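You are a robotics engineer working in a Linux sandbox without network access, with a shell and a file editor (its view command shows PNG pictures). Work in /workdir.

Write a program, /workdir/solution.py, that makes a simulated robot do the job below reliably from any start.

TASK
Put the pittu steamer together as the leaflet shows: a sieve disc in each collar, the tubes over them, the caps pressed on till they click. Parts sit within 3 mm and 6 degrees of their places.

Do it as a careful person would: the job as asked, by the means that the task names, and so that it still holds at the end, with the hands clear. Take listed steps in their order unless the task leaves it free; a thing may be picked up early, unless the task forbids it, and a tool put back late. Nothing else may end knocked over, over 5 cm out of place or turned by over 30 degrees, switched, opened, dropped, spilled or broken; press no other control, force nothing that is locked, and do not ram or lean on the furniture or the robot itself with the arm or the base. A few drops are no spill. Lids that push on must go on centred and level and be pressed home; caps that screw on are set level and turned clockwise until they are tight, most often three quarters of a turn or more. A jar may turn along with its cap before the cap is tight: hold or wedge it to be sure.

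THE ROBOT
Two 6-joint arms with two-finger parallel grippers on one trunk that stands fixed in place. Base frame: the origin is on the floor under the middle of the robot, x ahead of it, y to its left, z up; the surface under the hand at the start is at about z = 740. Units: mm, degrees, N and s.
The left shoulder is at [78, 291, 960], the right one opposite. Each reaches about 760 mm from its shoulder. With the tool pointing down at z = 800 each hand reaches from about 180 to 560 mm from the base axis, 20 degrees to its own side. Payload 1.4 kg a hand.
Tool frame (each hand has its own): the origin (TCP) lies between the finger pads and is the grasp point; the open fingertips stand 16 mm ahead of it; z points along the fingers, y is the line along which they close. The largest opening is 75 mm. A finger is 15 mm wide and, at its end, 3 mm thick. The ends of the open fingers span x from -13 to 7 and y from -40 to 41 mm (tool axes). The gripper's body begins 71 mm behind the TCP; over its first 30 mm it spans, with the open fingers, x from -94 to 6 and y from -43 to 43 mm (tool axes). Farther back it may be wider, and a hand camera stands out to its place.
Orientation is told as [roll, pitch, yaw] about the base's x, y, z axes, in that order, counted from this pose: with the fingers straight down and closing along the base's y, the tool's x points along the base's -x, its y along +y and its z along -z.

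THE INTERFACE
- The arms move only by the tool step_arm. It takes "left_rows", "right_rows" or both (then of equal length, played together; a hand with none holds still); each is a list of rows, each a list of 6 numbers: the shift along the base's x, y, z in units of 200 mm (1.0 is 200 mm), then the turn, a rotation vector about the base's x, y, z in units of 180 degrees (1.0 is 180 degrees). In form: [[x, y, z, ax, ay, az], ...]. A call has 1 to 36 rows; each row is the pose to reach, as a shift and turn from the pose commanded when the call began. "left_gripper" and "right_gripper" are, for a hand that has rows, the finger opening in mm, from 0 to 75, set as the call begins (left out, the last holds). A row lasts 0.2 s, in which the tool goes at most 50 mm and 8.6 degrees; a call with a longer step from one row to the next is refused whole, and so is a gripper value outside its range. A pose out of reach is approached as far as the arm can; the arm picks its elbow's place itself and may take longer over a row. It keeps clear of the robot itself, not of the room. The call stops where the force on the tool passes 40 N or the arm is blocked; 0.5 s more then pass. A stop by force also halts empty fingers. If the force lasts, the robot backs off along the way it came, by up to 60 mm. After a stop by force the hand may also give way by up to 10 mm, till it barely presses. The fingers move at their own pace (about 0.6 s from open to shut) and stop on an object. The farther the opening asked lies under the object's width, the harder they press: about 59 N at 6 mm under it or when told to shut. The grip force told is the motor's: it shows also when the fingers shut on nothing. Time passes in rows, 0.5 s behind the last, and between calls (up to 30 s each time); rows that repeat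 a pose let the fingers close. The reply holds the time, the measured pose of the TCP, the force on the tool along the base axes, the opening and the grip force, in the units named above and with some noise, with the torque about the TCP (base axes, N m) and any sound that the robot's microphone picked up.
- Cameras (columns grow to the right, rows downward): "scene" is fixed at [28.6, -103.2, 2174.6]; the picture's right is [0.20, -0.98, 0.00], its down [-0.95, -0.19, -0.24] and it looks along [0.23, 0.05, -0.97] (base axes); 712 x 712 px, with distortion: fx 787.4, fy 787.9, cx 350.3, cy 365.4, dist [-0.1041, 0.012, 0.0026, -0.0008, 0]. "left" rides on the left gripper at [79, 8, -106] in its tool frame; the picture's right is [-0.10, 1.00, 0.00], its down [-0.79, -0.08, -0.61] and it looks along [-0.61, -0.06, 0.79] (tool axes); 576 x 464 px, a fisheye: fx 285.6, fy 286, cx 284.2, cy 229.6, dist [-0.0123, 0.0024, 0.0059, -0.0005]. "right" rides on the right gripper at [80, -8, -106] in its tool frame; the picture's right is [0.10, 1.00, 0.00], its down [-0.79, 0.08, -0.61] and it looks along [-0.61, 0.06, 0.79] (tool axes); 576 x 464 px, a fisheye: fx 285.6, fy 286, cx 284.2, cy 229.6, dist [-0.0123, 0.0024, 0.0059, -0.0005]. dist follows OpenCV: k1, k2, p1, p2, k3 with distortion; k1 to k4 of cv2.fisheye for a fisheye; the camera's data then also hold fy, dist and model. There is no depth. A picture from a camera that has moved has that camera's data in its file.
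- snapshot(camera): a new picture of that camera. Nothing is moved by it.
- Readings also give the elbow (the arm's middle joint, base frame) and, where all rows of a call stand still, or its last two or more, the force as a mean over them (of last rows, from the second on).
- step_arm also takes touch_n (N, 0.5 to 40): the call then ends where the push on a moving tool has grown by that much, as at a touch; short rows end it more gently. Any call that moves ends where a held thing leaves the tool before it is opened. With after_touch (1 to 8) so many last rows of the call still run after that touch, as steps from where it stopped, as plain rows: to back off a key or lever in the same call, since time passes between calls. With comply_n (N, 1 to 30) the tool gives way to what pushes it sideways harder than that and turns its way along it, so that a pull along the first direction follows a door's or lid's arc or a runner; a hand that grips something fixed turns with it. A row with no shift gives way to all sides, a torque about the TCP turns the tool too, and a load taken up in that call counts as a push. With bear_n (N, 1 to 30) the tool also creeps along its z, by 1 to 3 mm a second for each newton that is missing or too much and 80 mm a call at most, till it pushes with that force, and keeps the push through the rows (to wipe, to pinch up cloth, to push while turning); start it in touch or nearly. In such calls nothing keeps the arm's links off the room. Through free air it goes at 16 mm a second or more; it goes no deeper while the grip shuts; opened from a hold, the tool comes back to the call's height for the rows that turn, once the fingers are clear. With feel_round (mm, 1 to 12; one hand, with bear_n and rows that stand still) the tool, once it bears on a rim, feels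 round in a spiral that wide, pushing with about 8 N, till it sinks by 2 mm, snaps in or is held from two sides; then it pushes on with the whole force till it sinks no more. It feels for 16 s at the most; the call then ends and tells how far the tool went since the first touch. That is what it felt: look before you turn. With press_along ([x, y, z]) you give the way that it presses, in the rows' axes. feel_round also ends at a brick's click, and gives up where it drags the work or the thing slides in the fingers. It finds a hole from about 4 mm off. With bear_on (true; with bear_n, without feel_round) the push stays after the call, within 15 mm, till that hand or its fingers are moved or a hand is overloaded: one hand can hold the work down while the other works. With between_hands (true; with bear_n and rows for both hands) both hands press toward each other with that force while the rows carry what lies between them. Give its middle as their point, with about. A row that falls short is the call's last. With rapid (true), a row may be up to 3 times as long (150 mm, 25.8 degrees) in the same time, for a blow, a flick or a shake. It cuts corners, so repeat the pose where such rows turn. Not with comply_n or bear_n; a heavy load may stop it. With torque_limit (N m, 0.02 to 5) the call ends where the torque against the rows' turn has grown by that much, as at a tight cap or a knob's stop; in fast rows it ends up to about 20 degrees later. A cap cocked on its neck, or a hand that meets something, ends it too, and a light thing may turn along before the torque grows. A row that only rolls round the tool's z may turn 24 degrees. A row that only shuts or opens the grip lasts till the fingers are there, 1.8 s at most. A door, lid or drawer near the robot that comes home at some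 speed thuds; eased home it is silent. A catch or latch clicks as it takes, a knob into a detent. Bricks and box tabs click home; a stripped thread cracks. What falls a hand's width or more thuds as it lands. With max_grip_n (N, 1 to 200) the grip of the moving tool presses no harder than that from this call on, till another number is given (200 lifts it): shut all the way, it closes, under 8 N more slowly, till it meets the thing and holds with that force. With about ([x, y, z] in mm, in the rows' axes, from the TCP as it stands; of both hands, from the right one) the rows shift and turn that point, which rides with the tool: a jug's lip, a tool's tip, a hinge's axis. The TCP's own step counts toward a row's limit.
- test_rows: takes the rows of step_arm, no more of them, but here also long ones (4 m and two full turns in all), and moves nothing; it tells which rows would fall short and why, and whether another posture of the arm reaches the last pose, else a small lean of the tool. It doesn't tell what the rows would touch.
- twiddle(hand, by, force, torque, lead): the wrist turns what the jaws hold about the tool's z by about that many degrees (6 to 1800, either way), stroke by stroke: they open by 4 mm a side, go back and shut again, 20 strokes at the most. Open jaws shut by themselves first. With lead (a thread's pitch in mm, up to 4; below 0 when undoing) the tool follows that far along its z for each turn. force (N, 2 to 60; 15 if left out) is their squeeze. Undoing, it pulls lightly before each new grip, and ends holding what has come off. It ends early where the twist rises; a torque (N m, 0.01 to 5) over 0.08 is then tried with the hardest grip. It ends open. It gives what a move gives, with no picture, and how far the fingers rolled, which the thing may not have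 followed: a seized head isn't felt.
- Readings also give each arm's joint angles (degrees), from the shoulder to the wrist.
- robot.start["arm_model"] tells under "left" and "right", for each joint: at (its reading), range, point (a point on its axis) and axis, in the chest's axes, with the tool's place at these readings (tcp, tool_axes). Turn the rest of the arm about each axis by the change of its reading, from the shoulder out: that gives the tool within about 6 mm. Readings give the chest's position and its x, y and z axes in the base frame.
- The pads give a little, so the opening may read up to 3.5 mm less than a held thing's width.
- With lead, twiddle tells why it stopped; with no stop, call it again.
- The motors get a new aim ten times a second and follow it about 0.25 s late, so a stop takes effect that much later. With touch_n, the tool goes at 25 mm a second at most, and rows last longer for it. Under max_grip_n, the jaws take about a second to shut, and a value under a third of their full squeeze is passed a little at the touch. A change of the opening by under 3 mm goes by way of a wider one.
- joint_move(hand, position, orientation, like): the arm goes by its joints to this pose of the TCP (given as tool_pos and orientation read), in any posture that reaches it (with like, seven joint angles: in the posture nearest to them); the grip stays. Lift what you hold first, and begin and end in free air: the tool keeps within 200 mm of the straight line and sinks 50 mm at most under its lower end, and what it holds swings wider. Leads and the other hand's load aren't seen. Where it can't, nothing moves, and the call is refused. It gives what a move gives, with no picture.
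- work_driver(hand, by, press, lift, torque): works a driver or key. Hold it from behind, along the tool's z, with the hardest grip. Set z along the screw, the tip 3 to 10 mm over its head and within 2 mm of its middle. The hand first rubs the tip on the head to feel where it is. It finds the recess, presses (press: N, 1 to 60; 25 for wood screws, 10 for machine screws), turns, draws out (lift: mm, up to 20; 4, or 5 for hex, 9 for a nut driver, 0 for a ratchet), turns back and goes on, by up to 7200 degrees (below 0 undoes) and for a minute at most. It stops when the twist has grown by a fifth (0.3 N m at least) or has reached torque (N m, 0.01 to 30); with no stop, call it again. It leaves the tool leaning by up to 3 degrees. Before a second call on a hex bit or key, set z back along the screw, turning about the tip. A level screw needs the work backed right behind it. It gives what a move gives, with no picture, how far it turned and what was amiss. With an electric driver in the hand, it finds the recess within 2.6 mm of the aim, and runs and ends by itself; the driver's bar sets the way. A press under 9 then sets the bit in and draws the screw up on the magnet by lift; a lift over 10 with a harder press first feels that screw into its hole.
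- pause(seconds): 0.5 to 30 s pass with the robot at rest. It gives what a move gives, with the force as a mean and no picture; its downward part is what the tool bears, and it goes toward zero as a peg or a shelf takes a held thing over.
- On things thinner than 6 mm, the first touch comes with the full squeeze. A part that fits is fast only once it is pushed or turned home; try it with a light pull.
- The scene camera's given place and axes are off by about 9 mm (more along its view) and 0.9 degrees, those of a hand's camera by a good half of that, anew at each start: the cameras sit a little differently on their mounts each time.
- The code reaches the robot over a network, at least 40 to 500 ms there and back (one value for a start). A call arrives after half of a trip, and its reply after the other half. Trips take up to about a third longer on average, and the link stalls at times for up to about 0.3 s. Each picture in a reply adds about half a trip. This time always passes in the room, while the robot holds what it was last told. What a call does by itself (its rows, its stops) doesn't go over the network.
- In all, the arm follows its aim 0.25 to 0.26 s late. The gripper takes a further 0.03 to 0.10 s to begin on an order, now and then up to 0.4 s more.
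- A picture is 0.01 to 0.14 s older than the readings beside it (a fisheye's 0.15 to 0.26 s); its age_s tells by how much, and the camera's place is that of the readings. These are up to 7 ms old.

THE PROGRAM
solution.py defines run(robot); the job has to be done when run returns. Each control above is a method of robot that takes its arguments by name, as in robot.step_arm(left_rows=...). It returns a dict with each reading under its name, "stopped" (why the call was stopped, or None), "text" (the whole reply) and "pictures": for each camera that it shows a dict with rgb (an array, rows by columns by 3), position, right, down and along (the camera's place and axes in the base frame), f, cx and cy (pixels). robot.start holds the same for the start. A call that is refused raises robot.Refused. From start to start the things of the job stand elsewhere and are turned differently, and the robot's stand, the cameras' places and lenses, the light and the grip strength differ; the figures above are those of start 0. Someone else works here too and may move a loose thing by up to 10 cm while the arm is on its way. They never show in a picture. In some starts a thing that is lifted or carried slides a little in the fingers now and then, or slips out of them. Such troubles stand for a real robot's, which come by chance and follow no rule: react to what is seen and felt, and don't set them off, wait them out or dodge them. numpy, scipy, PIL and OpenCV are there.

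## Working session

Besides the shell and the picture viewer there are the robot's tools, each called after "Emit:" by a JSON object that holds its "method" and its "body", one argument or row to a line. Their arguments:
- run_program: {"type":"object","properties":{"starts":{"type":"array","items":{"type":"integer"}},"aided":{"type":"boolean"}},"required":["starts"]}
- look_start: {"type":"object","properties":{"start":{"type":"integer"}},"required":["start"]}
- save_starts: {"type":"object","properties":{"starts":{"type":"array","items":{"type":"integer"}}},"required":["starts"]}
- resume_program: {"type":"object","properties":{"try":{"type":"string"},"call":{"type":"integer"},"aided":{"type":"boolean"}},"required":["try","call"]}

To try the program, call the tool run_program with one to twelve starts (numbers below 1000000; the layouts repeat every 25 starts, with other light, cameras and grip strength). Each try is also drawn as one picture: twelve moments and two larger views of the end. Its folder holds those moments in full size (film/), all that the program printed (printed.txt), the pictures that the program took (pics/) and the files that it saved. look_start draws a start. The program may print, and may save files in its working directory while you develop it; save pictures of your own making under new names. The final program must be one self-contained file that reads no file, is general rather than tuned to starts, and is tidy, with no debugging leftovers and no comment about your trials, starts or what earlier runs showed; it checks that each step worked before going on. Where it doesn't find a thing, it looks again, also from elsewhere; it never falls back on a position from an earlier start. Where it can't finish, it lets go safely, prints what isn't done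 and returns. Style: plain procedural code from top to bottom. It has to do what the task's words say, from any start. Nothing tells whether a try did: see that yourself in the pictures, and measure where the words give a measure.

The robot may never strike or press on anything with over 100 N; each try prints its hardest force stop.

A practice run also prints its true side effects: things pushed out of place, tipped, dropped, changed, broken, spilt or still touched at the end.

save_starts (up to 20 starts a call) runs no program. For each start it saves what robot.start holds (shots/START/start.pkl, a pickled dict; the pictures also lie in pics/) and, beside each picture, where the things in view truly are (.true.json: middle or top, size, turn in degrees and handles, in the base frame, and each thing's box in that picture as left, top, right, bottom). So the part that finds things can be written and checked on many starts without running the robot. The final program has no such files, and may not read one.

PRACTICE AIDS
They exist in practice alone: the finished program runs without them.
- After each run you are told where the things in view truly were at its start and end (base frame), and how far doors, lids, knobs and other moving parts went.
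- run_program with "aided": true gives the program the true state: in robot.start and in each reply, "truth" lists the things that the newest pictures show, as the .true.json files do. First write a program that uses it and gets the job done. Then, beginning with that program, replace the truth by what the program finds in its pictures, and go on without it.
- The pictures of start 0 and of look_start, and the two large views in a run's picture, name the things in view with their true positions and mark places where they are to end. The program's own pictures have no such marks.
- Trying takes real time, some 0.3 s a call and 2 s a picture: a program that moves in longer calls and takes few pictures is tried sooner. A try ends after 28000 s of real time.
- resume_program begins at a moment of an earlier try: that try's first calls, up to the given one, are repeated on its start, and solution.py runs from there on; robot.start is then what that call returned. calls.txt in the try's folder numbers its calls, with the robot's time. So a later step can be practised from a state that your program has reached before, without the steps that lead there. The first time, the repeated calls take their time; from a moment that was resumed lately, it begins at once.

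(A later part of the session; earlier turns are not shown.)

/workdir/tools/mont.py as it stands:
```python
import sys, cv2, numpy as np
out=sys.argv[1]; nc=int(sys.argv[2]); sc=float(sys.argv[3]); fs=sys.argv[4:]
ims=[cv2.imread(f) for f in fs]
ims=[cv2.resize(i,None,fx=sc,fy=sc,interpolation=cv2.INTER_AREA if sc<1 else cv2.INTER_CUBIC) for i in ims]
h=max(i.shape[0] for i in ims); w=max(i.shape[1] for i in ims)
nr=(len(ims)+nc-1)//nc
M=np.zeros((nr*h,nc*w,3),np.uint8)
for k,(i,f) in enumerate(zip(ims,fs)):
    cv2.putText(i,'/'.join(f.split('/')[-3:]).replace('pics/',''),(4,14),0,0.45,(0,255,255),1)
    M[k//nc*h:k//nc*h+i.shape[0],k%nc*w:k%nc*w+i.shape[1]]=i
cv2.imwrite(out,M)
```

View /workdir/view/a.png

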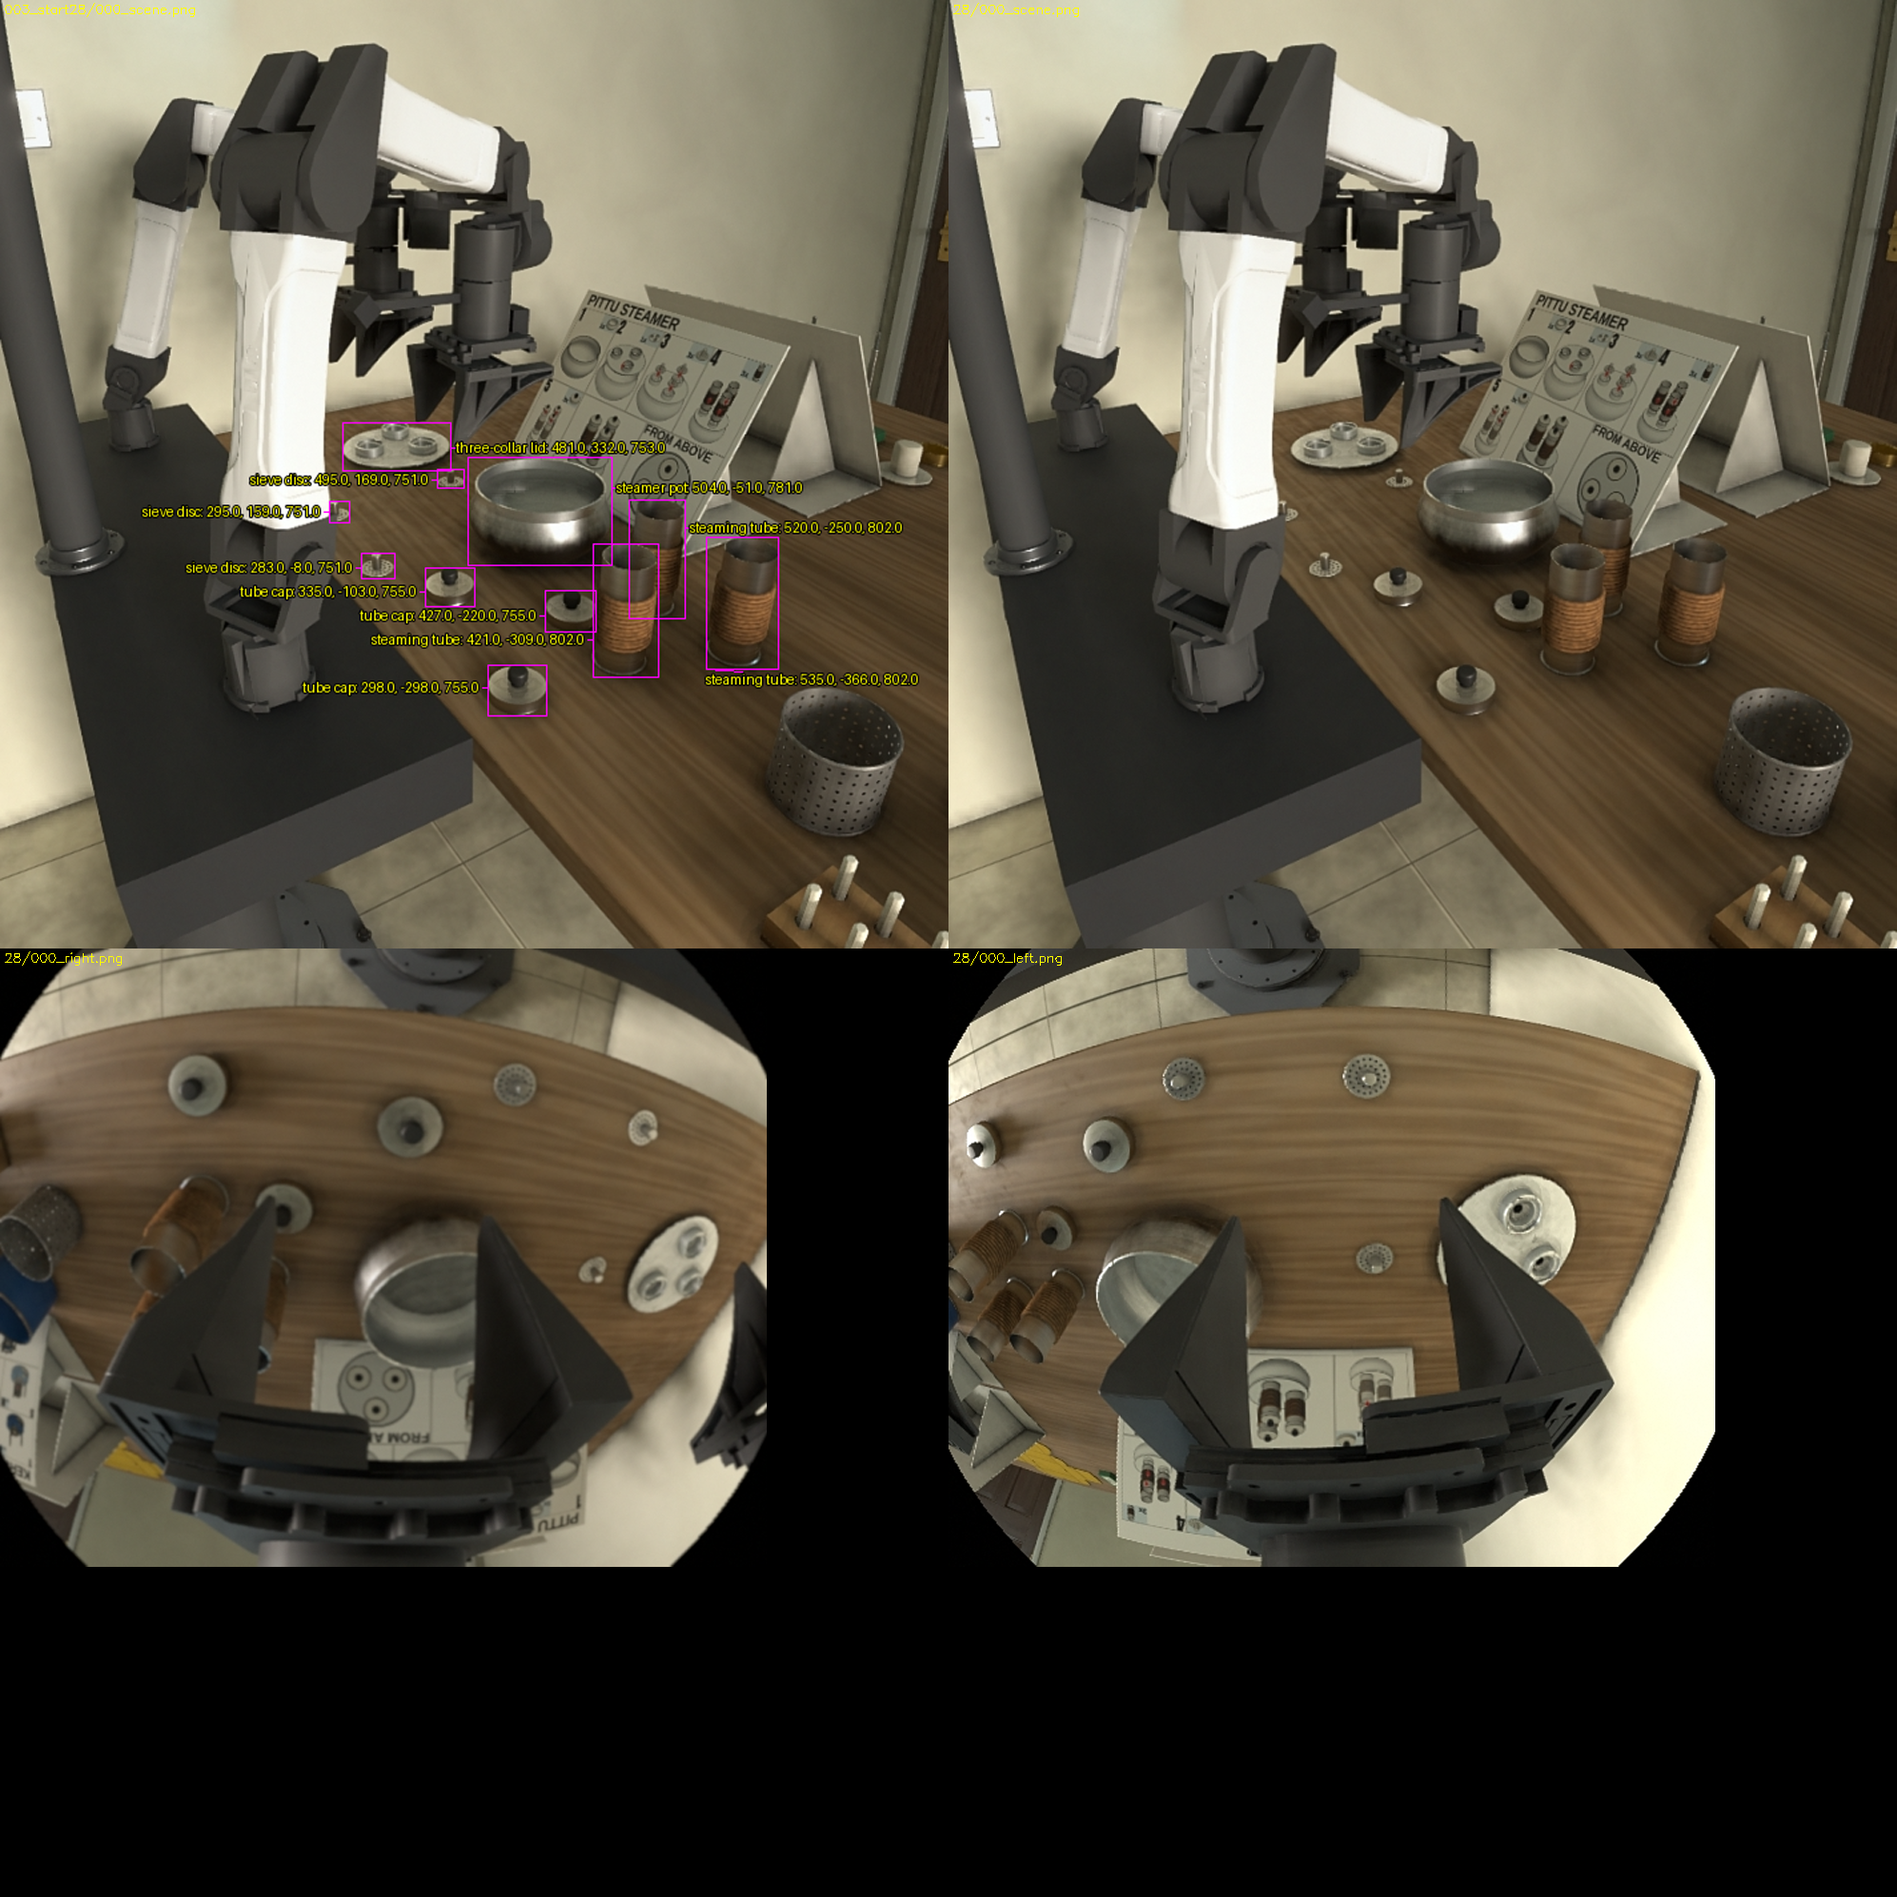

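```bash
cd /workdir; mkdir -p dev; cat > dev/base0.py <<'E'
import numpy as np, cv2, pickle, time
from scipy.spatial.transform import Rotation as Rot
np.set_printoptions(precision=1,suppress=True,linewidth=200)
DOWN=np.diag([-1.,1.,-1.])
SIDE={'left':1,'right':-1}
def rx(d): return Rot.from_euler('x',d,degrees=True).as_matrix()
def ry(d): return Rot.from_euler('y',d,degrees=True).as_matrix()
def rz(d): return Rot.from_euler('z',d,degrees=True).as_matrix()
def attitude(yaw,lean): return rz(yaw)@ry(-lean)@DOWN
def pose_of(r,h): return np.array(r[h+'_tool_pos'],float), Rot.from_euler('xyz',r[h+'_orientation'],degrees=True).as_matrix()@DOWN
FORE=np.hypot(245,60); BEND=np.degrees(np.arctan2(60,245))
def ik(h,p,R):
    s=SIDE[h]; w=p-R@[44,0,166.3]-[60,300*s,960]
    az=np.degrees(np.arctan2(w[1],w[0]))
    pit,a,b=Rot.from_matrix(rz(-az)@R@DOWN).as_euler('YXZ',degrees=True)
    u=np.hypot(w[0],w[1])-20+74*np.sin(np.radians(pit)); v=w[2]+74*np.cos(np.radians(pit))
    d=np.hypot(u,v)
    if d>264+FORE: return None
    q2=np.degrees(np.arctan2(u,v)-np.arccos((d*d+264**2-FORE**2)/(2*d*264)))
    q4=np.degrees(np.arccos((d*d-264**2-FORE**2)/(2*264*FORE)))+BEND
    return np.array([-s*az,q2,q4,pit+180-q2-q4,90+s*a,s*b])
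def fk(h,q):
    s=SIDE[h]; A=rz(-s*q[0]); p=np.array([60,300*s,960.])+A@[20,0,0]
    A=A@ry(q[1]); p=p+A@[0,0,264]; A=A@ry(q[2]-90); p=p+A@[245,0,60]; A=A@ry(q[3]-90); p=p+A@[0,0,-74]
    R=A@rx(s*(q[4]-90))@rz(s*q[5])@DOWN
    return p+R@[44,0,166.3],R
class Rec:
    def __init__(s,robot): s.r=robot; s.start=robot.start; s.Refused=robot.Refused; s.log=[]; s.last=robot.start
    def __getattr__(s,n):
        def f(**k):
            r=getattr(s.r,n)(**k)
            s.log.append((n,k,{a:(b if a!='pictures' else {c:{x:y for x,y in p.items() if x!='rgb'} for c,p in b.items()}) for a,b in r.items()}))
            if 'left_tool_pos' in r: s.last=r
            return r
        return f
    def save(s): pickle.dump(s.log,open('log.pkl','wb'))
def go(robot,h,p,R,step=30,turn=6,hold=1,**k):
    p0,R0=pose_of(robot.last,h); d=np.array(p)-p0; v=Rot.from_matrix(R@R0.T).as_rotvec(degrees=True)
    n=int(max(1,np.ceil(np.linalg.norm(d)/step),np.ceil(np.linalg.norm(v)/turn)))
    rows=[[*(d*i/n/200),*(v*i/n/180)] for i in list(range(1,n+1))+[n]*hold]
    r=robot.step_arm(**{h+'_rows':[[float(x) for x in w] for w in rows]},**k)
    p1,R1=pose_of(r,h)
    print(h,'t',r['t'],'err',p1-p,Rot.from_matrix(R1@R.T).as_rotvec(degrees=True),'F',r[h+'_ft_force'],'w',r[h+'_gripper_width'],r['stopped'],list(r['pictures']))
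    return r
E
cat > dev/e1.py <<'E'
def run(robot):
    import os
    print(os.getcwd(), os.path.exists('/workdir/dev'), [a for a in dir(robot) if not a.startswith('_')])
    robot=Rec(robot)
    print(robot.start.get('truth'))
    r=go(robot,'left',[330,250,960],attitude(0,0)); print(r['text']); print(r.keys())
    r=robot.snapshot(camera='left'); print(r['text']); print(r.keys())
    # disc at 278,225
    for p,y,l in [([290,225,800],0,0),([282,225,775],0,0),([285,225,800],0,25)]:
        go(robot,'left',p,attitude(y,l)); robot.snapshot(camera='left')
    go(robot,'left',[330,250,900],attitude(0,10))
    # lid at 617,360
    for p,y,l in [([520,350,900],5,10),([570,355,830],5,20),([590,358,800],5,30),([560,355,820],5,45)]:
        go(robot,'left',p,attitude(y,l)); robot.snapshot(camera='left')
    go(robot,'left',[480,300,940],attitude(0,20))
    for p,y,l in [([450,120,930],-25,10),([430,130,880],-25,35)]:
        go(robot,'left',p,attitude(y,l)); robot.snapshot(camera='left')
    go(robot,'left',[330,300,960],attitude(0,0))
    # cap at 367,-120
    for p,y,l in [([367,-120,830],30,0),([367,-120,790],30,0),([367,-120,800],30,30)]:
        go(robot,'right',p,attitude(y,l)); robot.snapshot(camera='right')
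    # tube 506,-122
    for p,y,l in [([400,-120,930],10,20),([506,-122,920],10,20),([470,-122,890],5,45),([440,-122,870],0,55)]:
        go(robot,'right',p,attitude(y,l)); robot.snapshot(camera='right')
    robot.snapshot(camera='scene')
    robot.save()
E
cat dev/base0.py dev/e1.py > solution.py
cd dev; python3 - <<'E'
from base0 import *
for s in [0,7]:
  S=pickle.load(open(f'../shots/{s}/start.pkl','rb'))
  for h in SIDE:
    p,R=pose_of(S,h); q=ik(h,p,R); print(q,S[h+'_joint angles'],fk(h,q)[0]-p)
E
```

```text
[28.  10.4 93.2 75.7 89.  27.7] [28.0, 10.4, 0.0, 93.2, 75.7, 89.0, 27.7] [ 0. -0. -0.]
[33.2 18.6 83.  77.4 90.6 32.1] [33.1, 18.5, 0.0, 83.1, 77.4, 90.6, 32.1] [ 0.  0. -0.]
[-30.7   6.3  98.9  76.9  89.9 -30. ] [-30.7, 6.3, 0.0, 98.9, 76.9, 90.0, -30.0] [ 0.  0. -0.]
[-35.5   5.   91.6  83.8  90.7 -34.6] [-35.6, 5.0, 0.0, 91.6, 83.8, 90.7, -34.7] [ 0. -0.  0.]
```

Emit:
{"method": "run_program", "body": {
  "starts": [0],
  "aided": true
}}

```text
start 0: the program ran to its end; ended at 45 s after 38 calls; force stops 0; side effects: none; picture: runs/004_start0/film.png
truly, at the start (base frame, mm): steamer pot middle [484.0, 94.0, 781.0], turned 72.0 degrees; three-collar lid middle [617.0, 360.0, 753.0], turned 13.0 degrees; sieve disc middle [317.0, -1.0, 751.0], turned -108.0 degrees; steaming tube middle [506.0, -122.0, 802.0], turned 75.0 degrees; sieve disc middle [370.0, 428.0, 751.0], turned 12.0 degrees; steaming tube middle [536.0, -407.0, 802.0], turned -111.0 degrees; sieve disc middle [278.0, 225.0, 751.0], turned 114.0 degrees; steaming tube middle [396.0, -238.0, 802.0], turned 79.0 degrees; tube cap middle [287.0, -294.0, 755.0], turned 127.0 degrees; tube cap middle [367.0, -120.0, 755.0], turned -166.0 degrees; tube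 cap middle [403.0, -366.0, 755.0], turned -146.0 degrees
truly, at the end (base frame, mm): steamer pot middle [484.0, 94.0, 781.0], turned 72.0 degrees; three-collar lid middle [616.0, 359.0, 753.0], turned 12.0 degrees; sieve disc middle [317.0, -1.0, 751.0], turned -108.0 degrees; steaming tube middle [506.0, -122.0, 802.0], turned 75.0 degrees; sieve disc middle [370.0, 428.0, 751.0], turned 12.0 degrees; steaming tube middle [536.0, -407.0, 802.0], turned -111.0 degrees; sieve disc middle [278.0, 225.0, 751.0], turned 114.0 degrees; steaming tube middle [396.0, -238.0, 802.0], turned 79.0 degrees; tube cap middle [287.0, -294.0, 755.0], turned 127.0 degrees; tube cap middle [367.0, -120.0, 755.0], turned -166.0 degrees; tube cap middle [403.0, -366.0, 755.0], turned -146.0 degrees; leaflet middle [751.0, -4.0, 873.0], turned -93.0 degrees; wide pierced sleeve middle [445.0, -545.0, 778.0], turned -90.0 degrees
rce: [-0.1, 0.1, 0.3]
right_wrist_torque: [0.0, 0.0, 0.0]
right_gripper_width: 75.3
right_grip_force: 0.0
right_joint angles: [33.2, 18.5, 0.0, 83.1, 77.3, 90.7, 32.1]
right_elbow: [144.6, -244.8, 1206.5]
left joints allow a turn about the tool's z of: [130.0, -110.0]
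chest position: [0.1, -0.1, 960.1]
chest axes: [[1.0, 0.0, 0.0], [0.0, 1.0, 0.0], [0.0, 0.0, 1.0]]
dict_keys(['stopped', 'text', 't', 'left_tool_pos', 'left_orientation', 'left_ft_force', 'left_wrist_torque', 'left_gripper_width', 'left_grip_force', 'left_joint angles', 'left_elbow', 'right_tool_pos', 'right_orientation', 'right_ft_force', 'right_wrist_torque', 'right_gripper_width', 'right_grip_force', 'right_joint angles', 'right_elbow', "left joints allow a turn about the tool's z of", 'chest position', 'chest axes', 'truth', 'pictures'])
taken
dict_keys(['stopped', 'text', 'taken', 'truth', 'pictures'])
left t 4.2 err [1.8 3.  3.8] [-0.6 -0.8 -1. ] F [1.0, 1.7, 3.7] w 75.0 None []
left t 5.9 err [ 2.1 -1.1  0.8] [-0.  -0.1 -0.2] F [1.1, 1.4, 2.7] w 75.0 None []
left t 8.0 err [ -6.5   1.6 -14.8] [0.7 7.9 0.2] F [4.4, 0.1, -1.7] w 75.0 None []
left t 10.3 err [ 6.3 -1.2  3.4] [ 0.7 -3.6  0.8] F [-5.1, -0.3, -0.6] w 75.0 None []
left t 12.7 err [-1.1  0.1  5.7] [ 0.3 -0.1  0.2] F [-13.9, -2.3, -2.4] w 75.0 None []
left t 14.9 err [ 0.  -1.1  8.5] [-0.2  1.   0.1] F [-1.1, -1.1, 3.1] w 75.0 None []
left t 16.6 err [ -6.7  -1.7 -17.6] [-0.3  2.6  0.1] F [2.3, 0.0, 0.4] w 75.0 None []
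left t 18.6 err [ -0.5   0.3 -12.5] [-0.   0.9 -0.3] F [7.0, -0.4, -2.7] w 75.0 None []
left t 21.0 err [ 6.8  5.7 -0.1] [-0.7 -1.6 -0.5] F [-0.9, 0.4, -4.1] w 75.0 None []
left t 23.4 err [-1.7 -4.2 19.7] [-1.3 -2.  -0.8] F [-10.1, 4.8, -3.8] w 75.0 None []
left t 25.5 err [ -6.   -0.3 -14.9] [ 1.4  3.9 -0.2] F [5.8, -3.9, -1.3] w 75.0 None []
left t 28.4 err [ 5.6 -1.2  1.5] [ 0.2 -2.   1.1] F [-1.6, -1.0, -3.1] w 75.0 None []
right t 30.8 err [1.3 0.5 9.8] [-0.2 -0.8 -0.5] F [-0.4, 1.4, 2.6] w 75.3 None []
right t 32.4 err [-0.1 -0.9  0.6] [-0.7  0.   0.2] F [0.1, 1.1, 2.5] w 75.3 None []
right t 35.0 err [ -7.1  -3.5 -18.2] [-1.1  2.6  0.1] F [6.1, 4.4, -2.5] w 75.3 None []
right t 37.5 err [5.7 8.9 7.1] [ 2.3 -2.9  2.5] F [-5.5, -2.6, -2.8] w 75.3 None []
right t 39.6 err [ 0.5 -2.4  6.3] [ 0.2 -0.7 -2.2] F [-12.0, -4.5, -3.6] w 75.3 None []
right t 41.9 err [ -5.   -4.7 -18.3] [-2.5  4.2  1. ] F [7.5, 3.7, 0.1] w 75.3 None []
right t 43.9 err [1.9 0.6 1.2] [-0.2 -0.4  0.3] F [6.8, 3.1, -1.1] w 75.3 None []
```

```bash
cd /workdir; ls runs/004_start0 runs/004_start0/pics; head -c 3000 runs/004_start0/printed.txt; cat runs/004_start0/calls.txt | head -8 | cut -c1-300; python3 tools/mont.py view/a.png 3 1.1 $(ls runs/004_start0/pics/*left.png | tail -n +3 | head -9);  python3 tools/mont.py view/b.png 3 1.1 $(ls runs/004_start0/pics/*right.png | tail -n +2) $(ls runs/004_start0/pics/*scene.png | tail -n 1)
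```

```text
runs/004_start0:
calls.txt
film
film.png
log.pkl
pics
printed.txt
solution.py

runs/004_start0/pics:
000_left.json
000_left.png
000_right.json
000_right.png
000_scene.json
000_scene.png
002_left.json
002_left.png
004_left.json
004_left.png
007_left.json
007_left.png
009_left.json
009_left.png
013_left.json
013_left.png
015_left.json
015_left.png
017_left.json
017_left.png
020_left.json
020_left.png
023_left.json
023_left.png
026_left.json
026_left.png
030_right.json
030_right.png
032_right.json
032_right.png
034_right.json
034_right.png
037_right.json
037_right.png
039_right.json
039_right.png
041_right.json
041_right.png
044_right.json
044_right.png
045_scene.json
045_scene.png
/workdir/runs/004_start0 True ['Refused', 'start']
[{'name': 'steamer pot', 'centre': [484.0, 94.0, 781.0], 'size': [191.0, 191.0, 82.0], 'yaw': 72.0, 'tilt': 0, 'foot_top_z': [740.0, 822.0]}, {'name': 'three-collar lid', 'centre': [617.0, 360.0, 753.0], 'size': [184.0, 184.0, 26.0], 'yaw': 13.0, 'tilt': 0, 'foot_top_z': [740.0, 766.0]}, {'name': 'sieve disc', 'centre': [317.0, -1.0, 751.0], 'size': [41.0, 41.0, 22.0], 'yaw': -108.0, 'tilt': 0, 'foot_top_z': [740.0, 762.0]}, {'name': 'steaming tube', 'centre': [506.0, -122.0, 802.0], 'size': [60.0, 60.0, 125.0], 'yaw': 75.0, 'tilt': 0, 'foot_top_z': [740.0, 865.0]}, {'name': 'sieve disc', 'centre': [370.0, 428.0, 751.0], 'size': [41.0, 41.0, 22.0], 'yaw': 12.0, 'tilt': 0, 'foot_top_z': [740.0, 762.0]}, {'name': 'steaming tube', 'centre': [536.0, -407.0, 802.0], 'size': [60.0, 60.0, 125.0], 'yaw': -111.0, 'tilt': 0, 'foot_top_z': [740.0, 865.0]}, {'name': 'sieve disc', 'centre': [278.0, 225.0, 751.0], 'size': [41.0, 41.0, 22.0], 'yaw': 114.0, 'tilt': 0, 'foot_top_z': [740.0, 762.0]}, {'name': 'steaming tube', 'centre': [396.0, -238.0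, 802.0], 'size': [60.0, 60.0, 125.0], 'yaw': 79.0, 'tilt': 0, 'foot_top_z': [740.0, 865.0]}, {'name': 'tube cap', 'centre': [287.0, -294.0, 755.0], 'size': [59.0, 59.0, 31.0], 'yaw': 127.0, 'tilt': 0, 'foot_top_z': [740.0, 771.0]}, {'name': 'tube cap', 'centre': [367.0, -120.0, 755.0], 'size': [59.0, 59.0, 31.0], 'yaw': -166.0, 'tilt': 0, 'foot_top_z': [740.0, 771.0]}, {'name': 'tube cap', 'centre': [403.0, -366.0, 755.0], 'size': [59.0, 59.0, 31.0], 'yaw': -146.0, 'tilt': 0, 'foot_top_z': [740.0, 771.0]}]
left t 1.7 err [-0.9 -3.2  1.9] [-0.4  0.8  0.8] F [4.7, -1.5, 2.5] w 75.0 None []
t: 1.7
left_tool_pos: [329.1, 246.8, 961.9]
left_orientation: [-0.4, 0.8, 0.8]
left_ft_force: [4.7, -1.5, 2.5]
left_wrist_torque: [-0.04, 0.08, 0.07]
left_gripper_width: 75.0
left_grip_force: 0.1
left_joint angles: [9.3, 10.6, 0.0, 97.3, 72.8, 89.5, 10.0]
left_elbow: [127.9, 290.9, 1217.9]
right_tool_pos: [318.6, -105.0, 978.5]
right_orientation: [0.0, -1.3, 1.1]
right_ft_force: [-0.1, 0.1, 0.3]
right_wrist_torque: [0.0, 0.0, 0.0]
right_gripper_width: 75.3
right_grip_force: 0.0
right_joint angles: [33.2, 18.5, 0.0, 83.1, 77.3, 90.7, 32.1]
right_elbow: [144.6, -244.8, 1206.5]
left joints allow a turn about the tool's z of: [130.0, -110.0]
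chest position: [0.1, -0.1, 960.1]
chest axes: [[1.0, 0.0, 0.0], [0.0, 1.0, 0.0], [0.0, 0.0, 1.0]]
dict_keys(['stopped', 'text', 't', 'left_tool_pos', 'left_orientation', 'left_ft_force', 'left_wrist_torque', 'left_gripper_width', 'left_grip_force', 'left_joint angles', 'left_elbow', 'right_tool_pos', 'right_orientation', 'right_ft_force', 'right_wrist_torque', 'right_gripper_width', 'right_grip_force', 'right_joint angles', 'right_elbow', "left joints allow a turn about the tool's z of", 'chest position', 'chest axes', 'truth', 'pictures'])
taken
dict_keys(['stopped', 'text', 'taken', 'truth', 'pictures'])
left t 4.2 err [1.8 3.  3.8] [-0.6 -0.8 -1. 1 1.7 s step_arm
2 1.9 s snapshot
3 4.2 s step_arm
4 4.4 s snapshot
5 5.9 s step_arm
6 6.1 s snapshot
7 8.0 s step_arm
8 8.2 s snapshot
```

View /workdir/view/a.png

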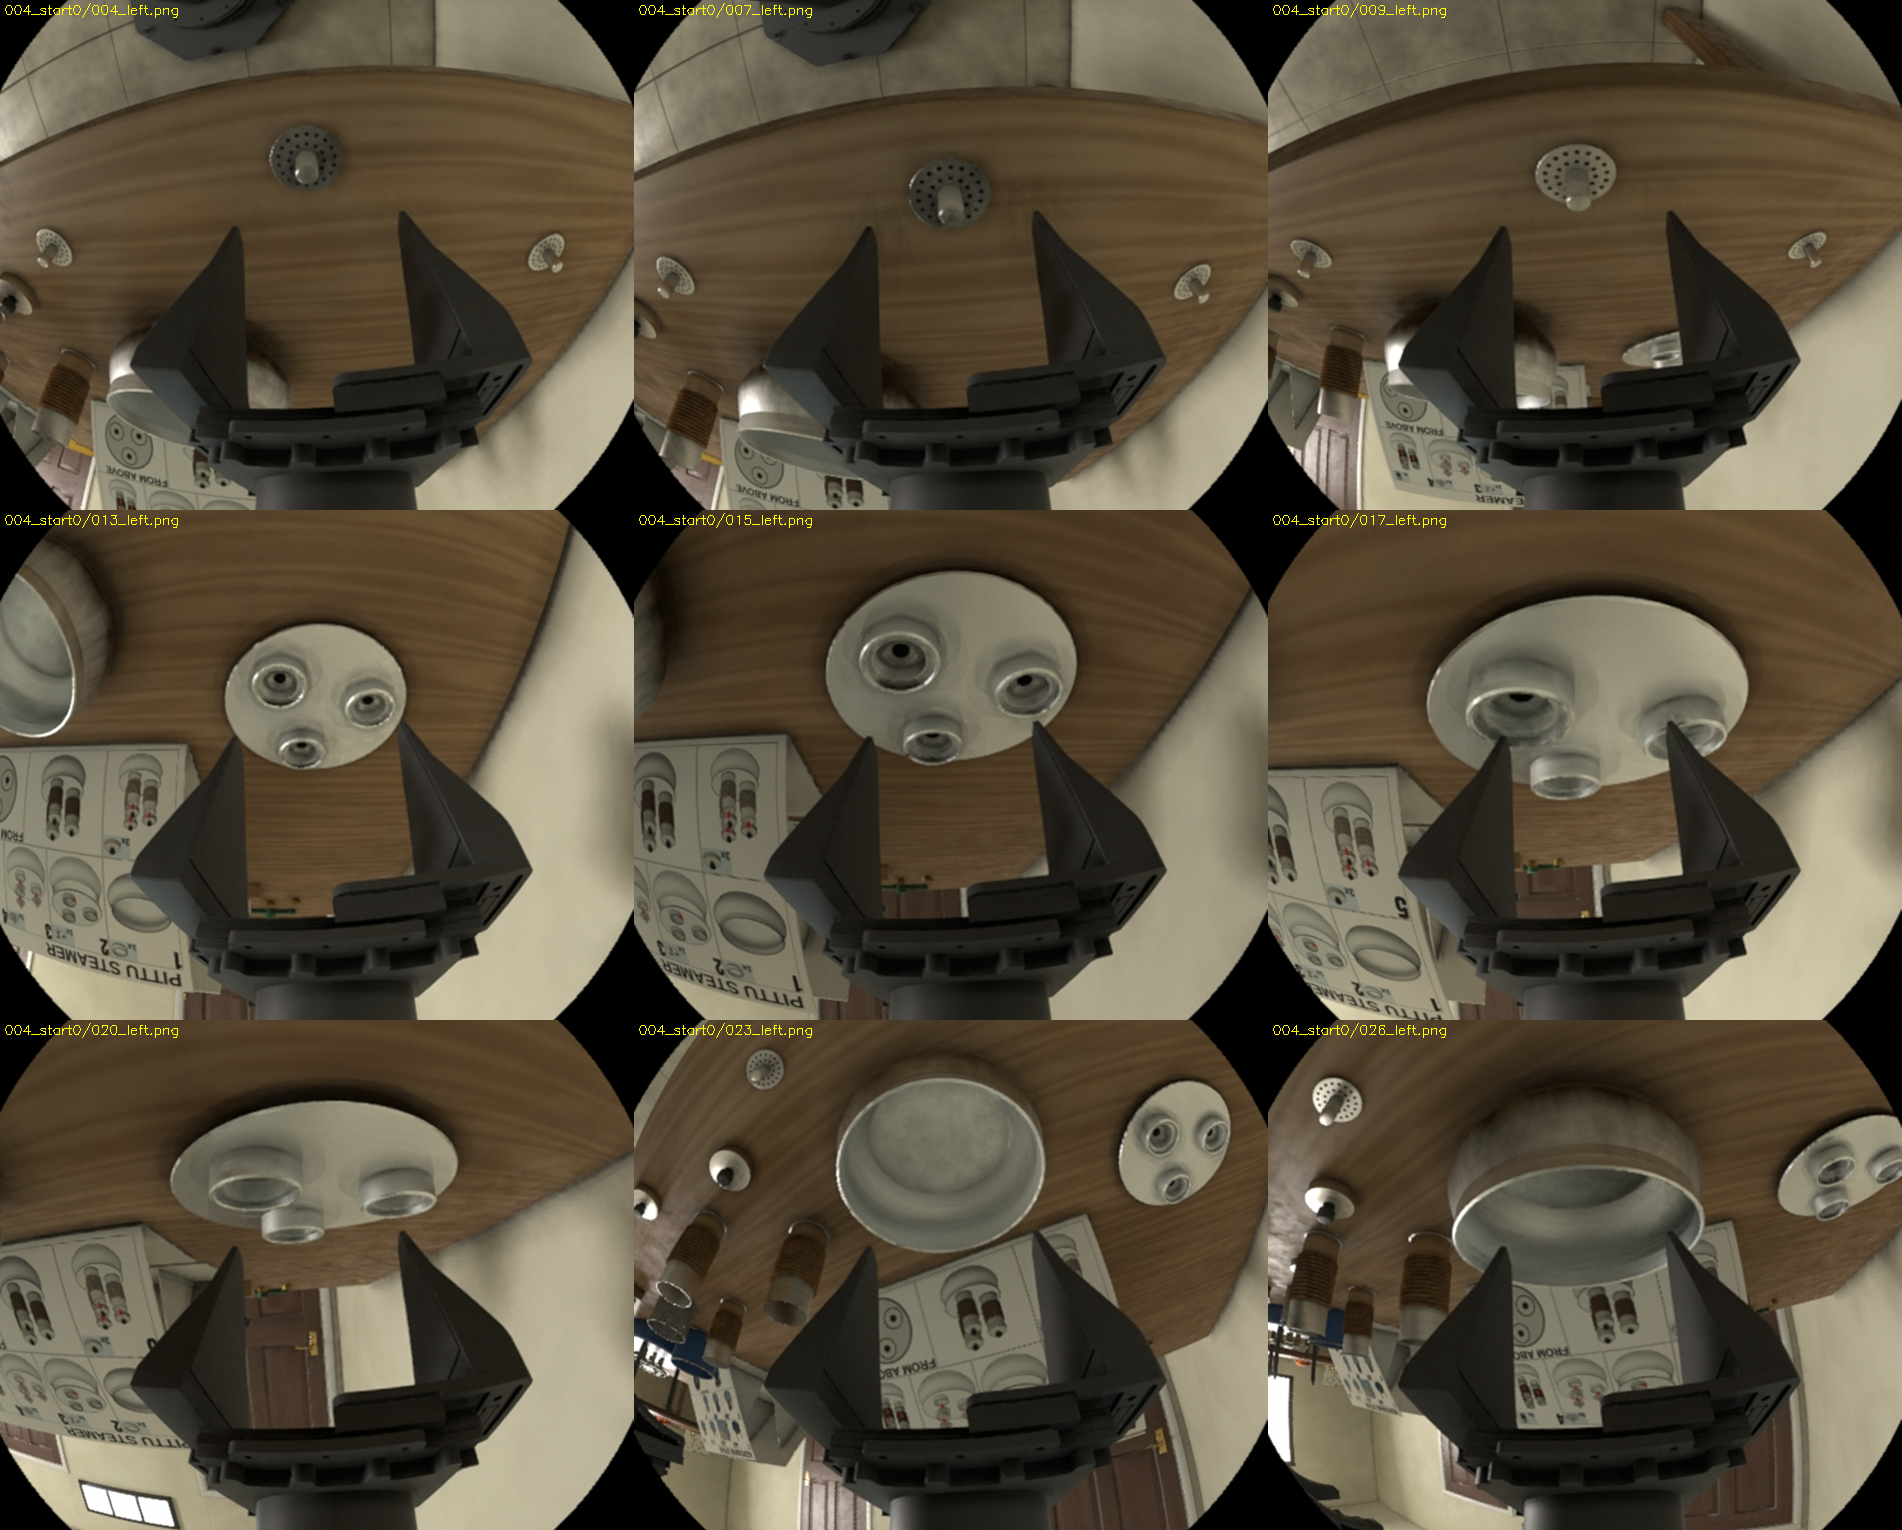

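View /workdir/view/b.png

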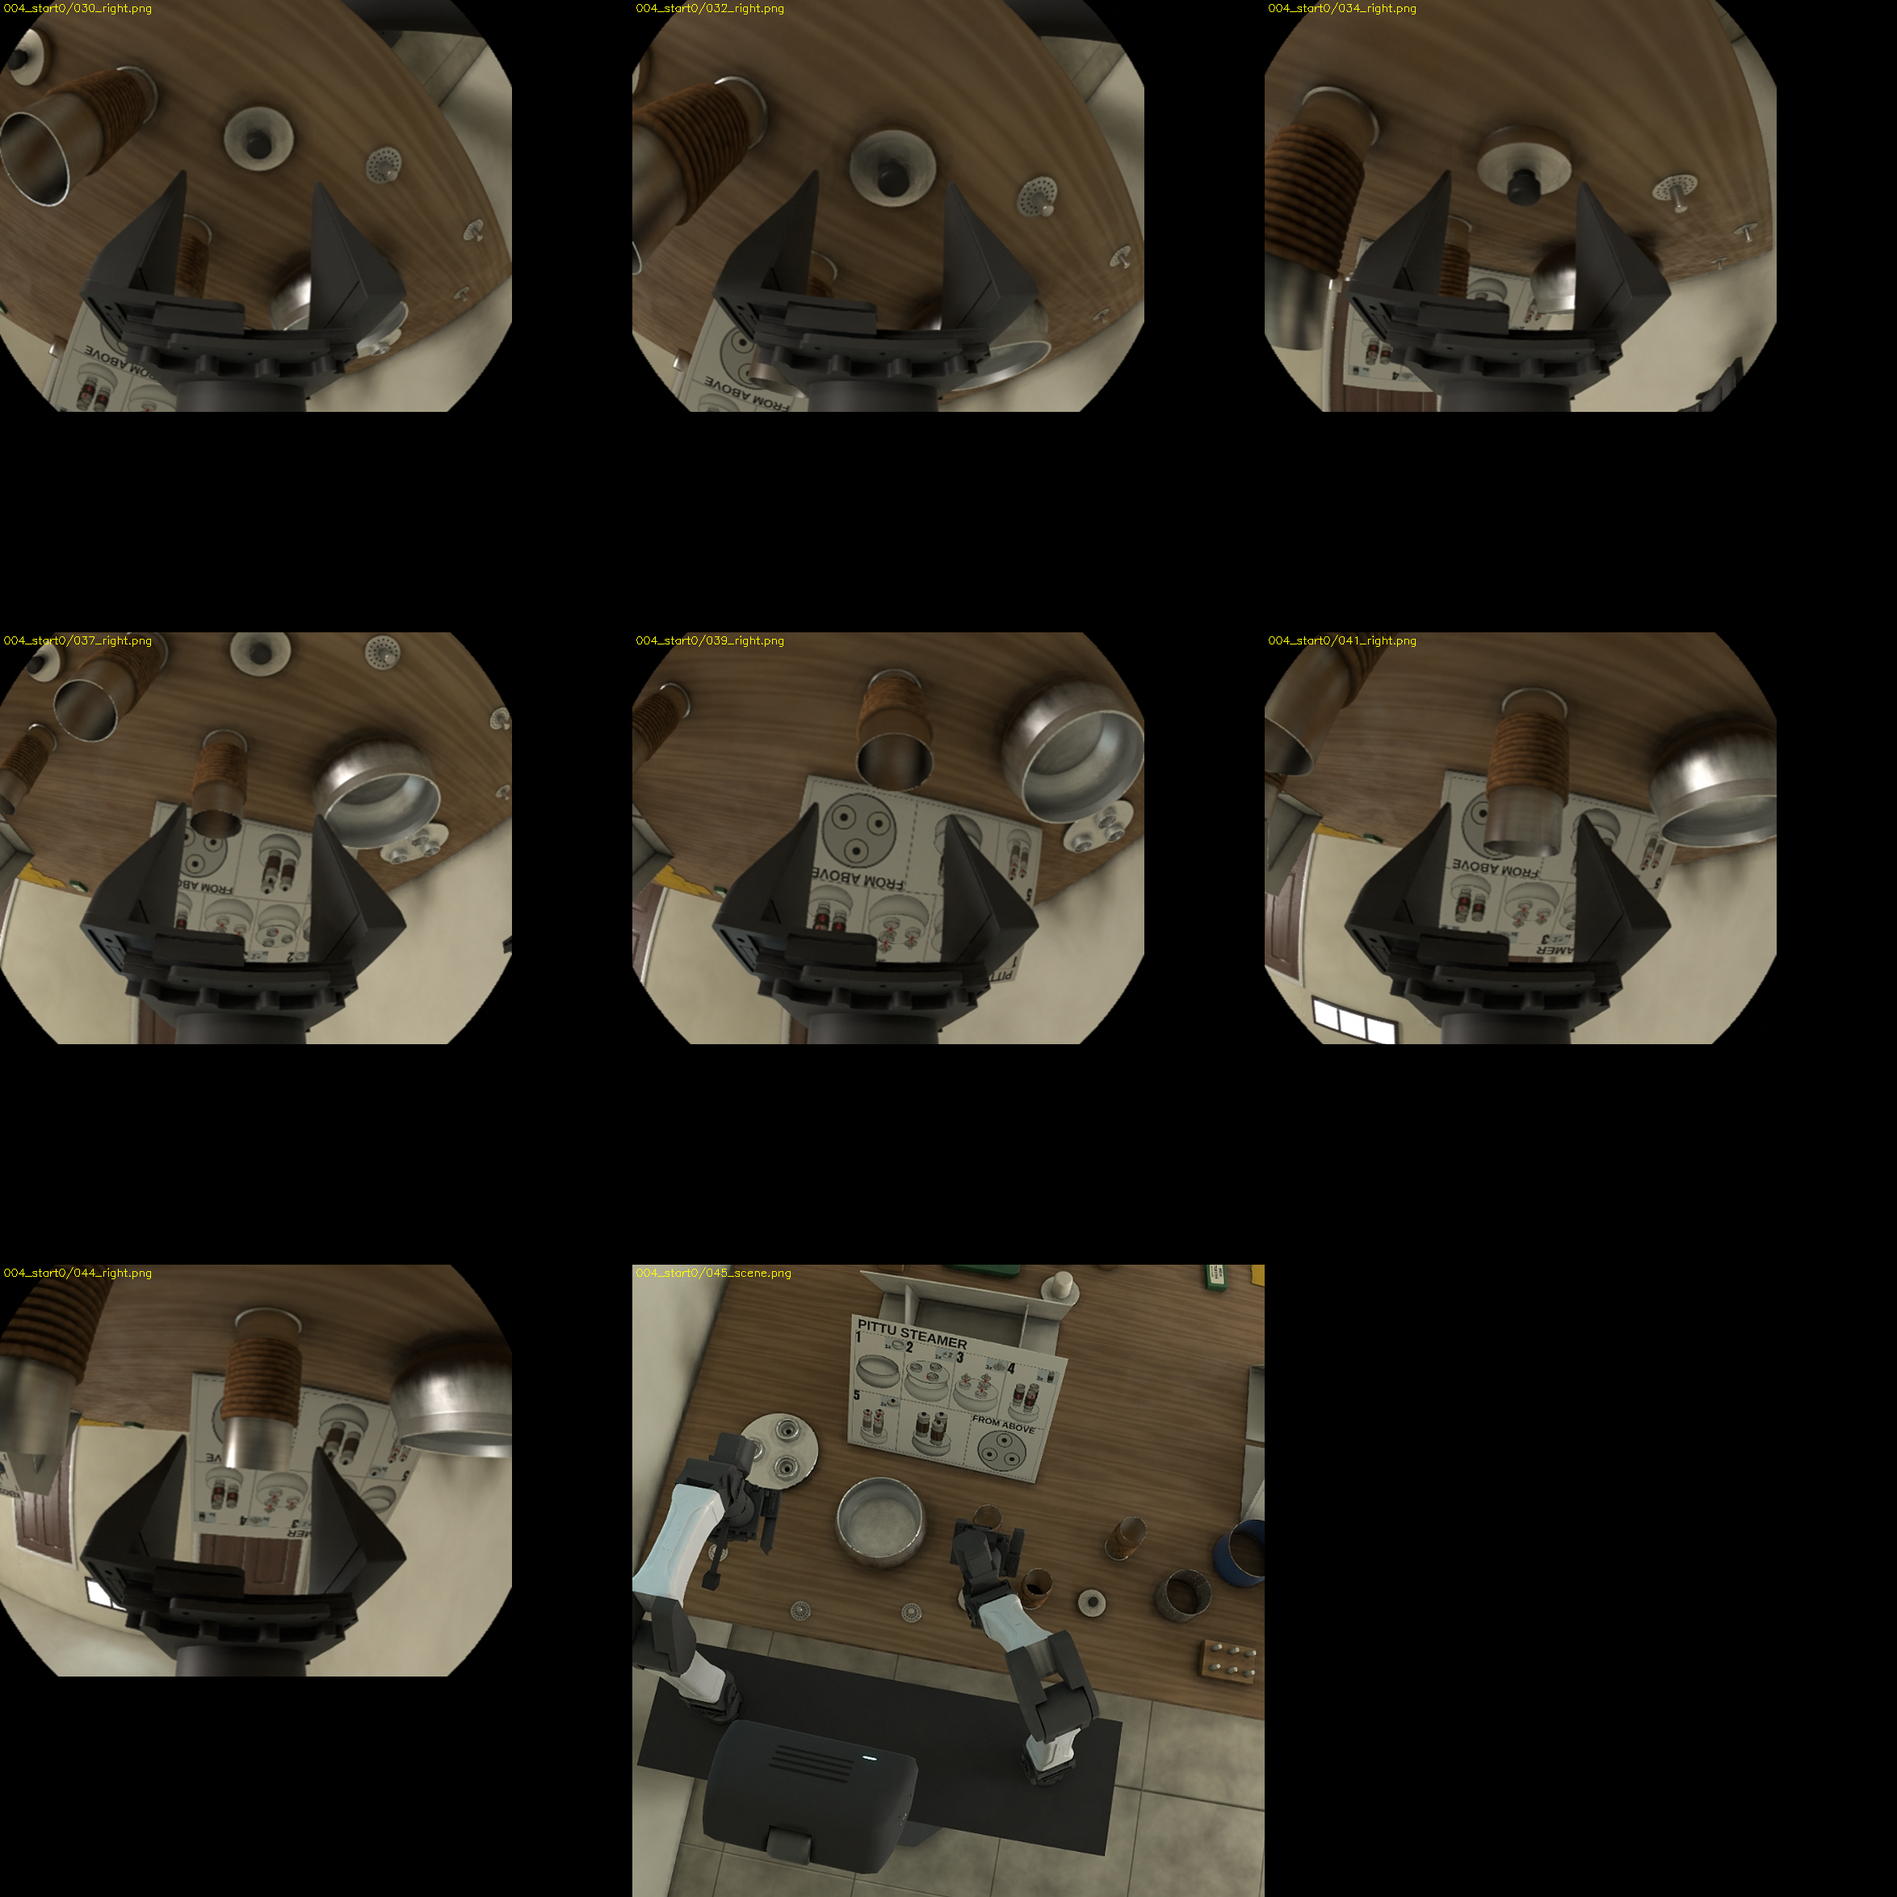

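```bash
cd /workdir; cat > tools/crop.py <<'E'
import sys, cv2, numpy as np
# out ncols scale file,x,y,w,h ...
out=sys.argv[1]; nc=int(sys.argv[2]); sc=float(sys.argv[3]); ims=[]
for a in sys.argv[4:]:
    f,x,y,w,h=a.split(','); x,y,w,h=map(int,(x,y,w,h))
    i=cv2.imread(f)[y:y+h,x:x+w].astype(np.float32)
    i=np.clip(i*235/np.percentile(i,99.5),0,255).astype(np.uint8)
    ims.append(cv2.resize(i,None,fx=sc,fy=sc,interpolation=cv2.INTER_CUBIC)[::-1,::-1] if 'scene' not in f else cv2.resize(i,None,fx=sc,fy=sc,interpolation=cv2.INTER_CUBIC))
h=max(i.shape[0] for i in ims); w=max(i.shape[1] for i in ims); nr=(len(ims)+nc-1)//nc
M=np.zeros((nr*h,nc*w,3),np.uint8)
for k,i in enumerate(ims): M[k//nc*h:k//nc*h+i.shape[0],k%nc*w:k%nc*w+i.shape[1]]=i
cv2.imwrite(out,M)
E
P=runs/004_start0/pics; python3 tools/crop.py view/a.png 3 4.5 $P/015_left.png,180,75,130,110 $P/017_left.png,165,115,130,110 $P/020_left.png,170,95,130,110 $P/009_left.png,215,105,130,110 $P/034_right.png,225,130,130,110 $P/044_right.png,235,30,130,110
cd dev; python3 - <<'E'
from base0 import *
L=pickle.load(open('../runs/004_start0/log.pkl','rb')); S=pickle.load(open('../shots/0/start.pkl','rb'))
cmd={h:pose_of(S,h) for h in SIDE}; last={h:np.delete(S[h+'_joint angles'],2) for h in SIDE}
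for n,k,r in L:
    if n!='step_arm': continue
    h='left' if 'left_rows' in k else 'right'; w=np.array(k[h+'_rows'][-1]); p,R=cmd[h]
    cmd[h]=(p+w[:3]*200,Rot.from_rotvec(w[3:]*180,degrees=True).as_matrix()@R)
    q=np.delete(r[h+'_joint angles'],2); print(h,'q',q,'dq',q-last[h],'lag',ik(h,*cmd[h])-q); last[h]=q
E
```

```text
left q [ 9.3 10.6 97.3 72.8 89.5 10. ] dq [-18.7   0.2   4.1  -2.9   0.5 -17.7] lag [-0.3 -0.5  0.8 -1.   0.5 -1. ]
left q [ 14.5  16.2 129.6  33.3  89.6  13.5] dq [  5.2   5.6  32.3 -39.5   0.1   3.5] lag [ 0.6  1.   0.3 -1.1  1.   0.8]
left q [ 15.9  20.7 132.3  27.   90.1  15.7] dq [ 1.4  4.5  2.7 -6.3  0.5  2.2] lag [ 0.4  1.   0.7 -1.4  0.9  0.8]
left q [ 19.6   5.2 149.1   9.8  96.4  18.8] dq [  3.7 -15.5  16.8 -17.2   6.3   3.1] lag [ 2.1 -6.2  5.6 -6.4  3.5  1.5]
left q [ 10.8   1.7 119.7  45.4  93.3  11.2] dq [ -8.8  -3.5 -29.4  35.6  -3.1  -7.6] lag [ 0.1 -4.8  3.9 -3.4  0.4 -0.2]
left q [-6.1 46.3 55.8 67.8 90.2 -0.9] dq [-16.9  44.6 -63.9  22.4  -3.1 -12.1] lag [-0.4 -5.7 10.  -8.4 -1.1 -0.6]
left q [-6.1 51.9 61.7 47.4 89.5 -1. ] dq [  0.    5.6   5.9 -20.4  -0.7  -0.1] lag [ -0.5  -5.1  12.4 -12.3  -1.   -0.6]
left q [-6.3 51.6 77.5 23.5 89.4 -1.1] dq [ -0.2  -0.3  15.8 -23.9  -0.1  -0.1] lag [ -0.6  -4.8  10.  -12.8  -1.3  -0.7]
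left q [ -6.6  35.9 108.3  -8.3  88.6  -1.5] dq [ -0.3 -15.7  30.8 -31.8  -0.8  -0.4] lag [ -0.7  -3.5   6.7 -11.7  -1.2  -0.2]
left q [-1.1 24.1 84.5 49.7 88.8 -1.3] dq [  5.5 -11.8 -23.8  58.    0.2   0.2] lag [ 0.4 -7.   6.6 -6.5  0.3  0.6]
left q [25.2 34.7 65.3 67.8 89.6 -0.4] dq [ 26.3  10.6 -19.2  18.1   0.8   0.9] lag [ 0.  -5.4  8.5 -7.8  0.8  0.8]
left q [ 24.9  16.3 115.7  17.1  89.6  -0.1] dq [ -0.3 -18.4  50.4 -50.7   0.    0.3] lag [ -0.3  -5.8   7.3 -10.3   0.9   0.6]
left q [ 0.2  8.6 99.2 70.2 90.3  1.3] dq [-24.7  -7.7 -16.5  53.1   0.7   1.4] lag [-0.  -6.2  3.  -3.5  0.9 -0.4]
right q [30.5 33.8 93.  52.6 90.6  1. ] dq [ -2.6  15.3   9.9 -24.8   0.  -31.1] lag [-0.2  1.2  0.7 -1.1 -0.6 -0.7]
right q [30.5 39.2 96.6 44.5 90.5  0.3] dq [ 0.   5.4  3.6 -8.1 -0.1 -0.7] lag [-0.3  1.4  0.4 -1.4 -1.1 -0.6]
right q [ 30.3  20.6 132.5  -0.3  89.8   0.3] dq [ -0.2 -18.6  35.9 -44.8  -0.7   0. ] lag [-0.3 -1.3  0.6 -1.7 -1.  -0.6]
right q [29.  15.4 97.3 44.4 95.  15.8] dq [ -1.3  -5.2 -35.2  44.7   5.2  15.5] lag [-0.2  0.5 -1.   1.8  1.3  1.2]
right q [22.  38.6 65.  56.2 94.9 13.3] dq [ -7.   23.2 -32.3  11.8  -0.1  -2.5] lag [-0.   1.6 -1.7  1.7  0.6 -0.7]
right q [ 27.4  19.2 114.1   8.6 105.1  15.3] dq [  5.4 -19.4  49.1 -47.6  10.2   2. ] lag [ 0.3 -1.7  0.8 -1.9  1.3  0.8]
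right q [ 33.5  12.8 132.8 -16.1 117.   20.3] dq [  6.1  -6.4  18.7 -24.7  11.9   5. ] lag [ 0.4 -1.3  0.6 -1.7  1.5  0.8]
```

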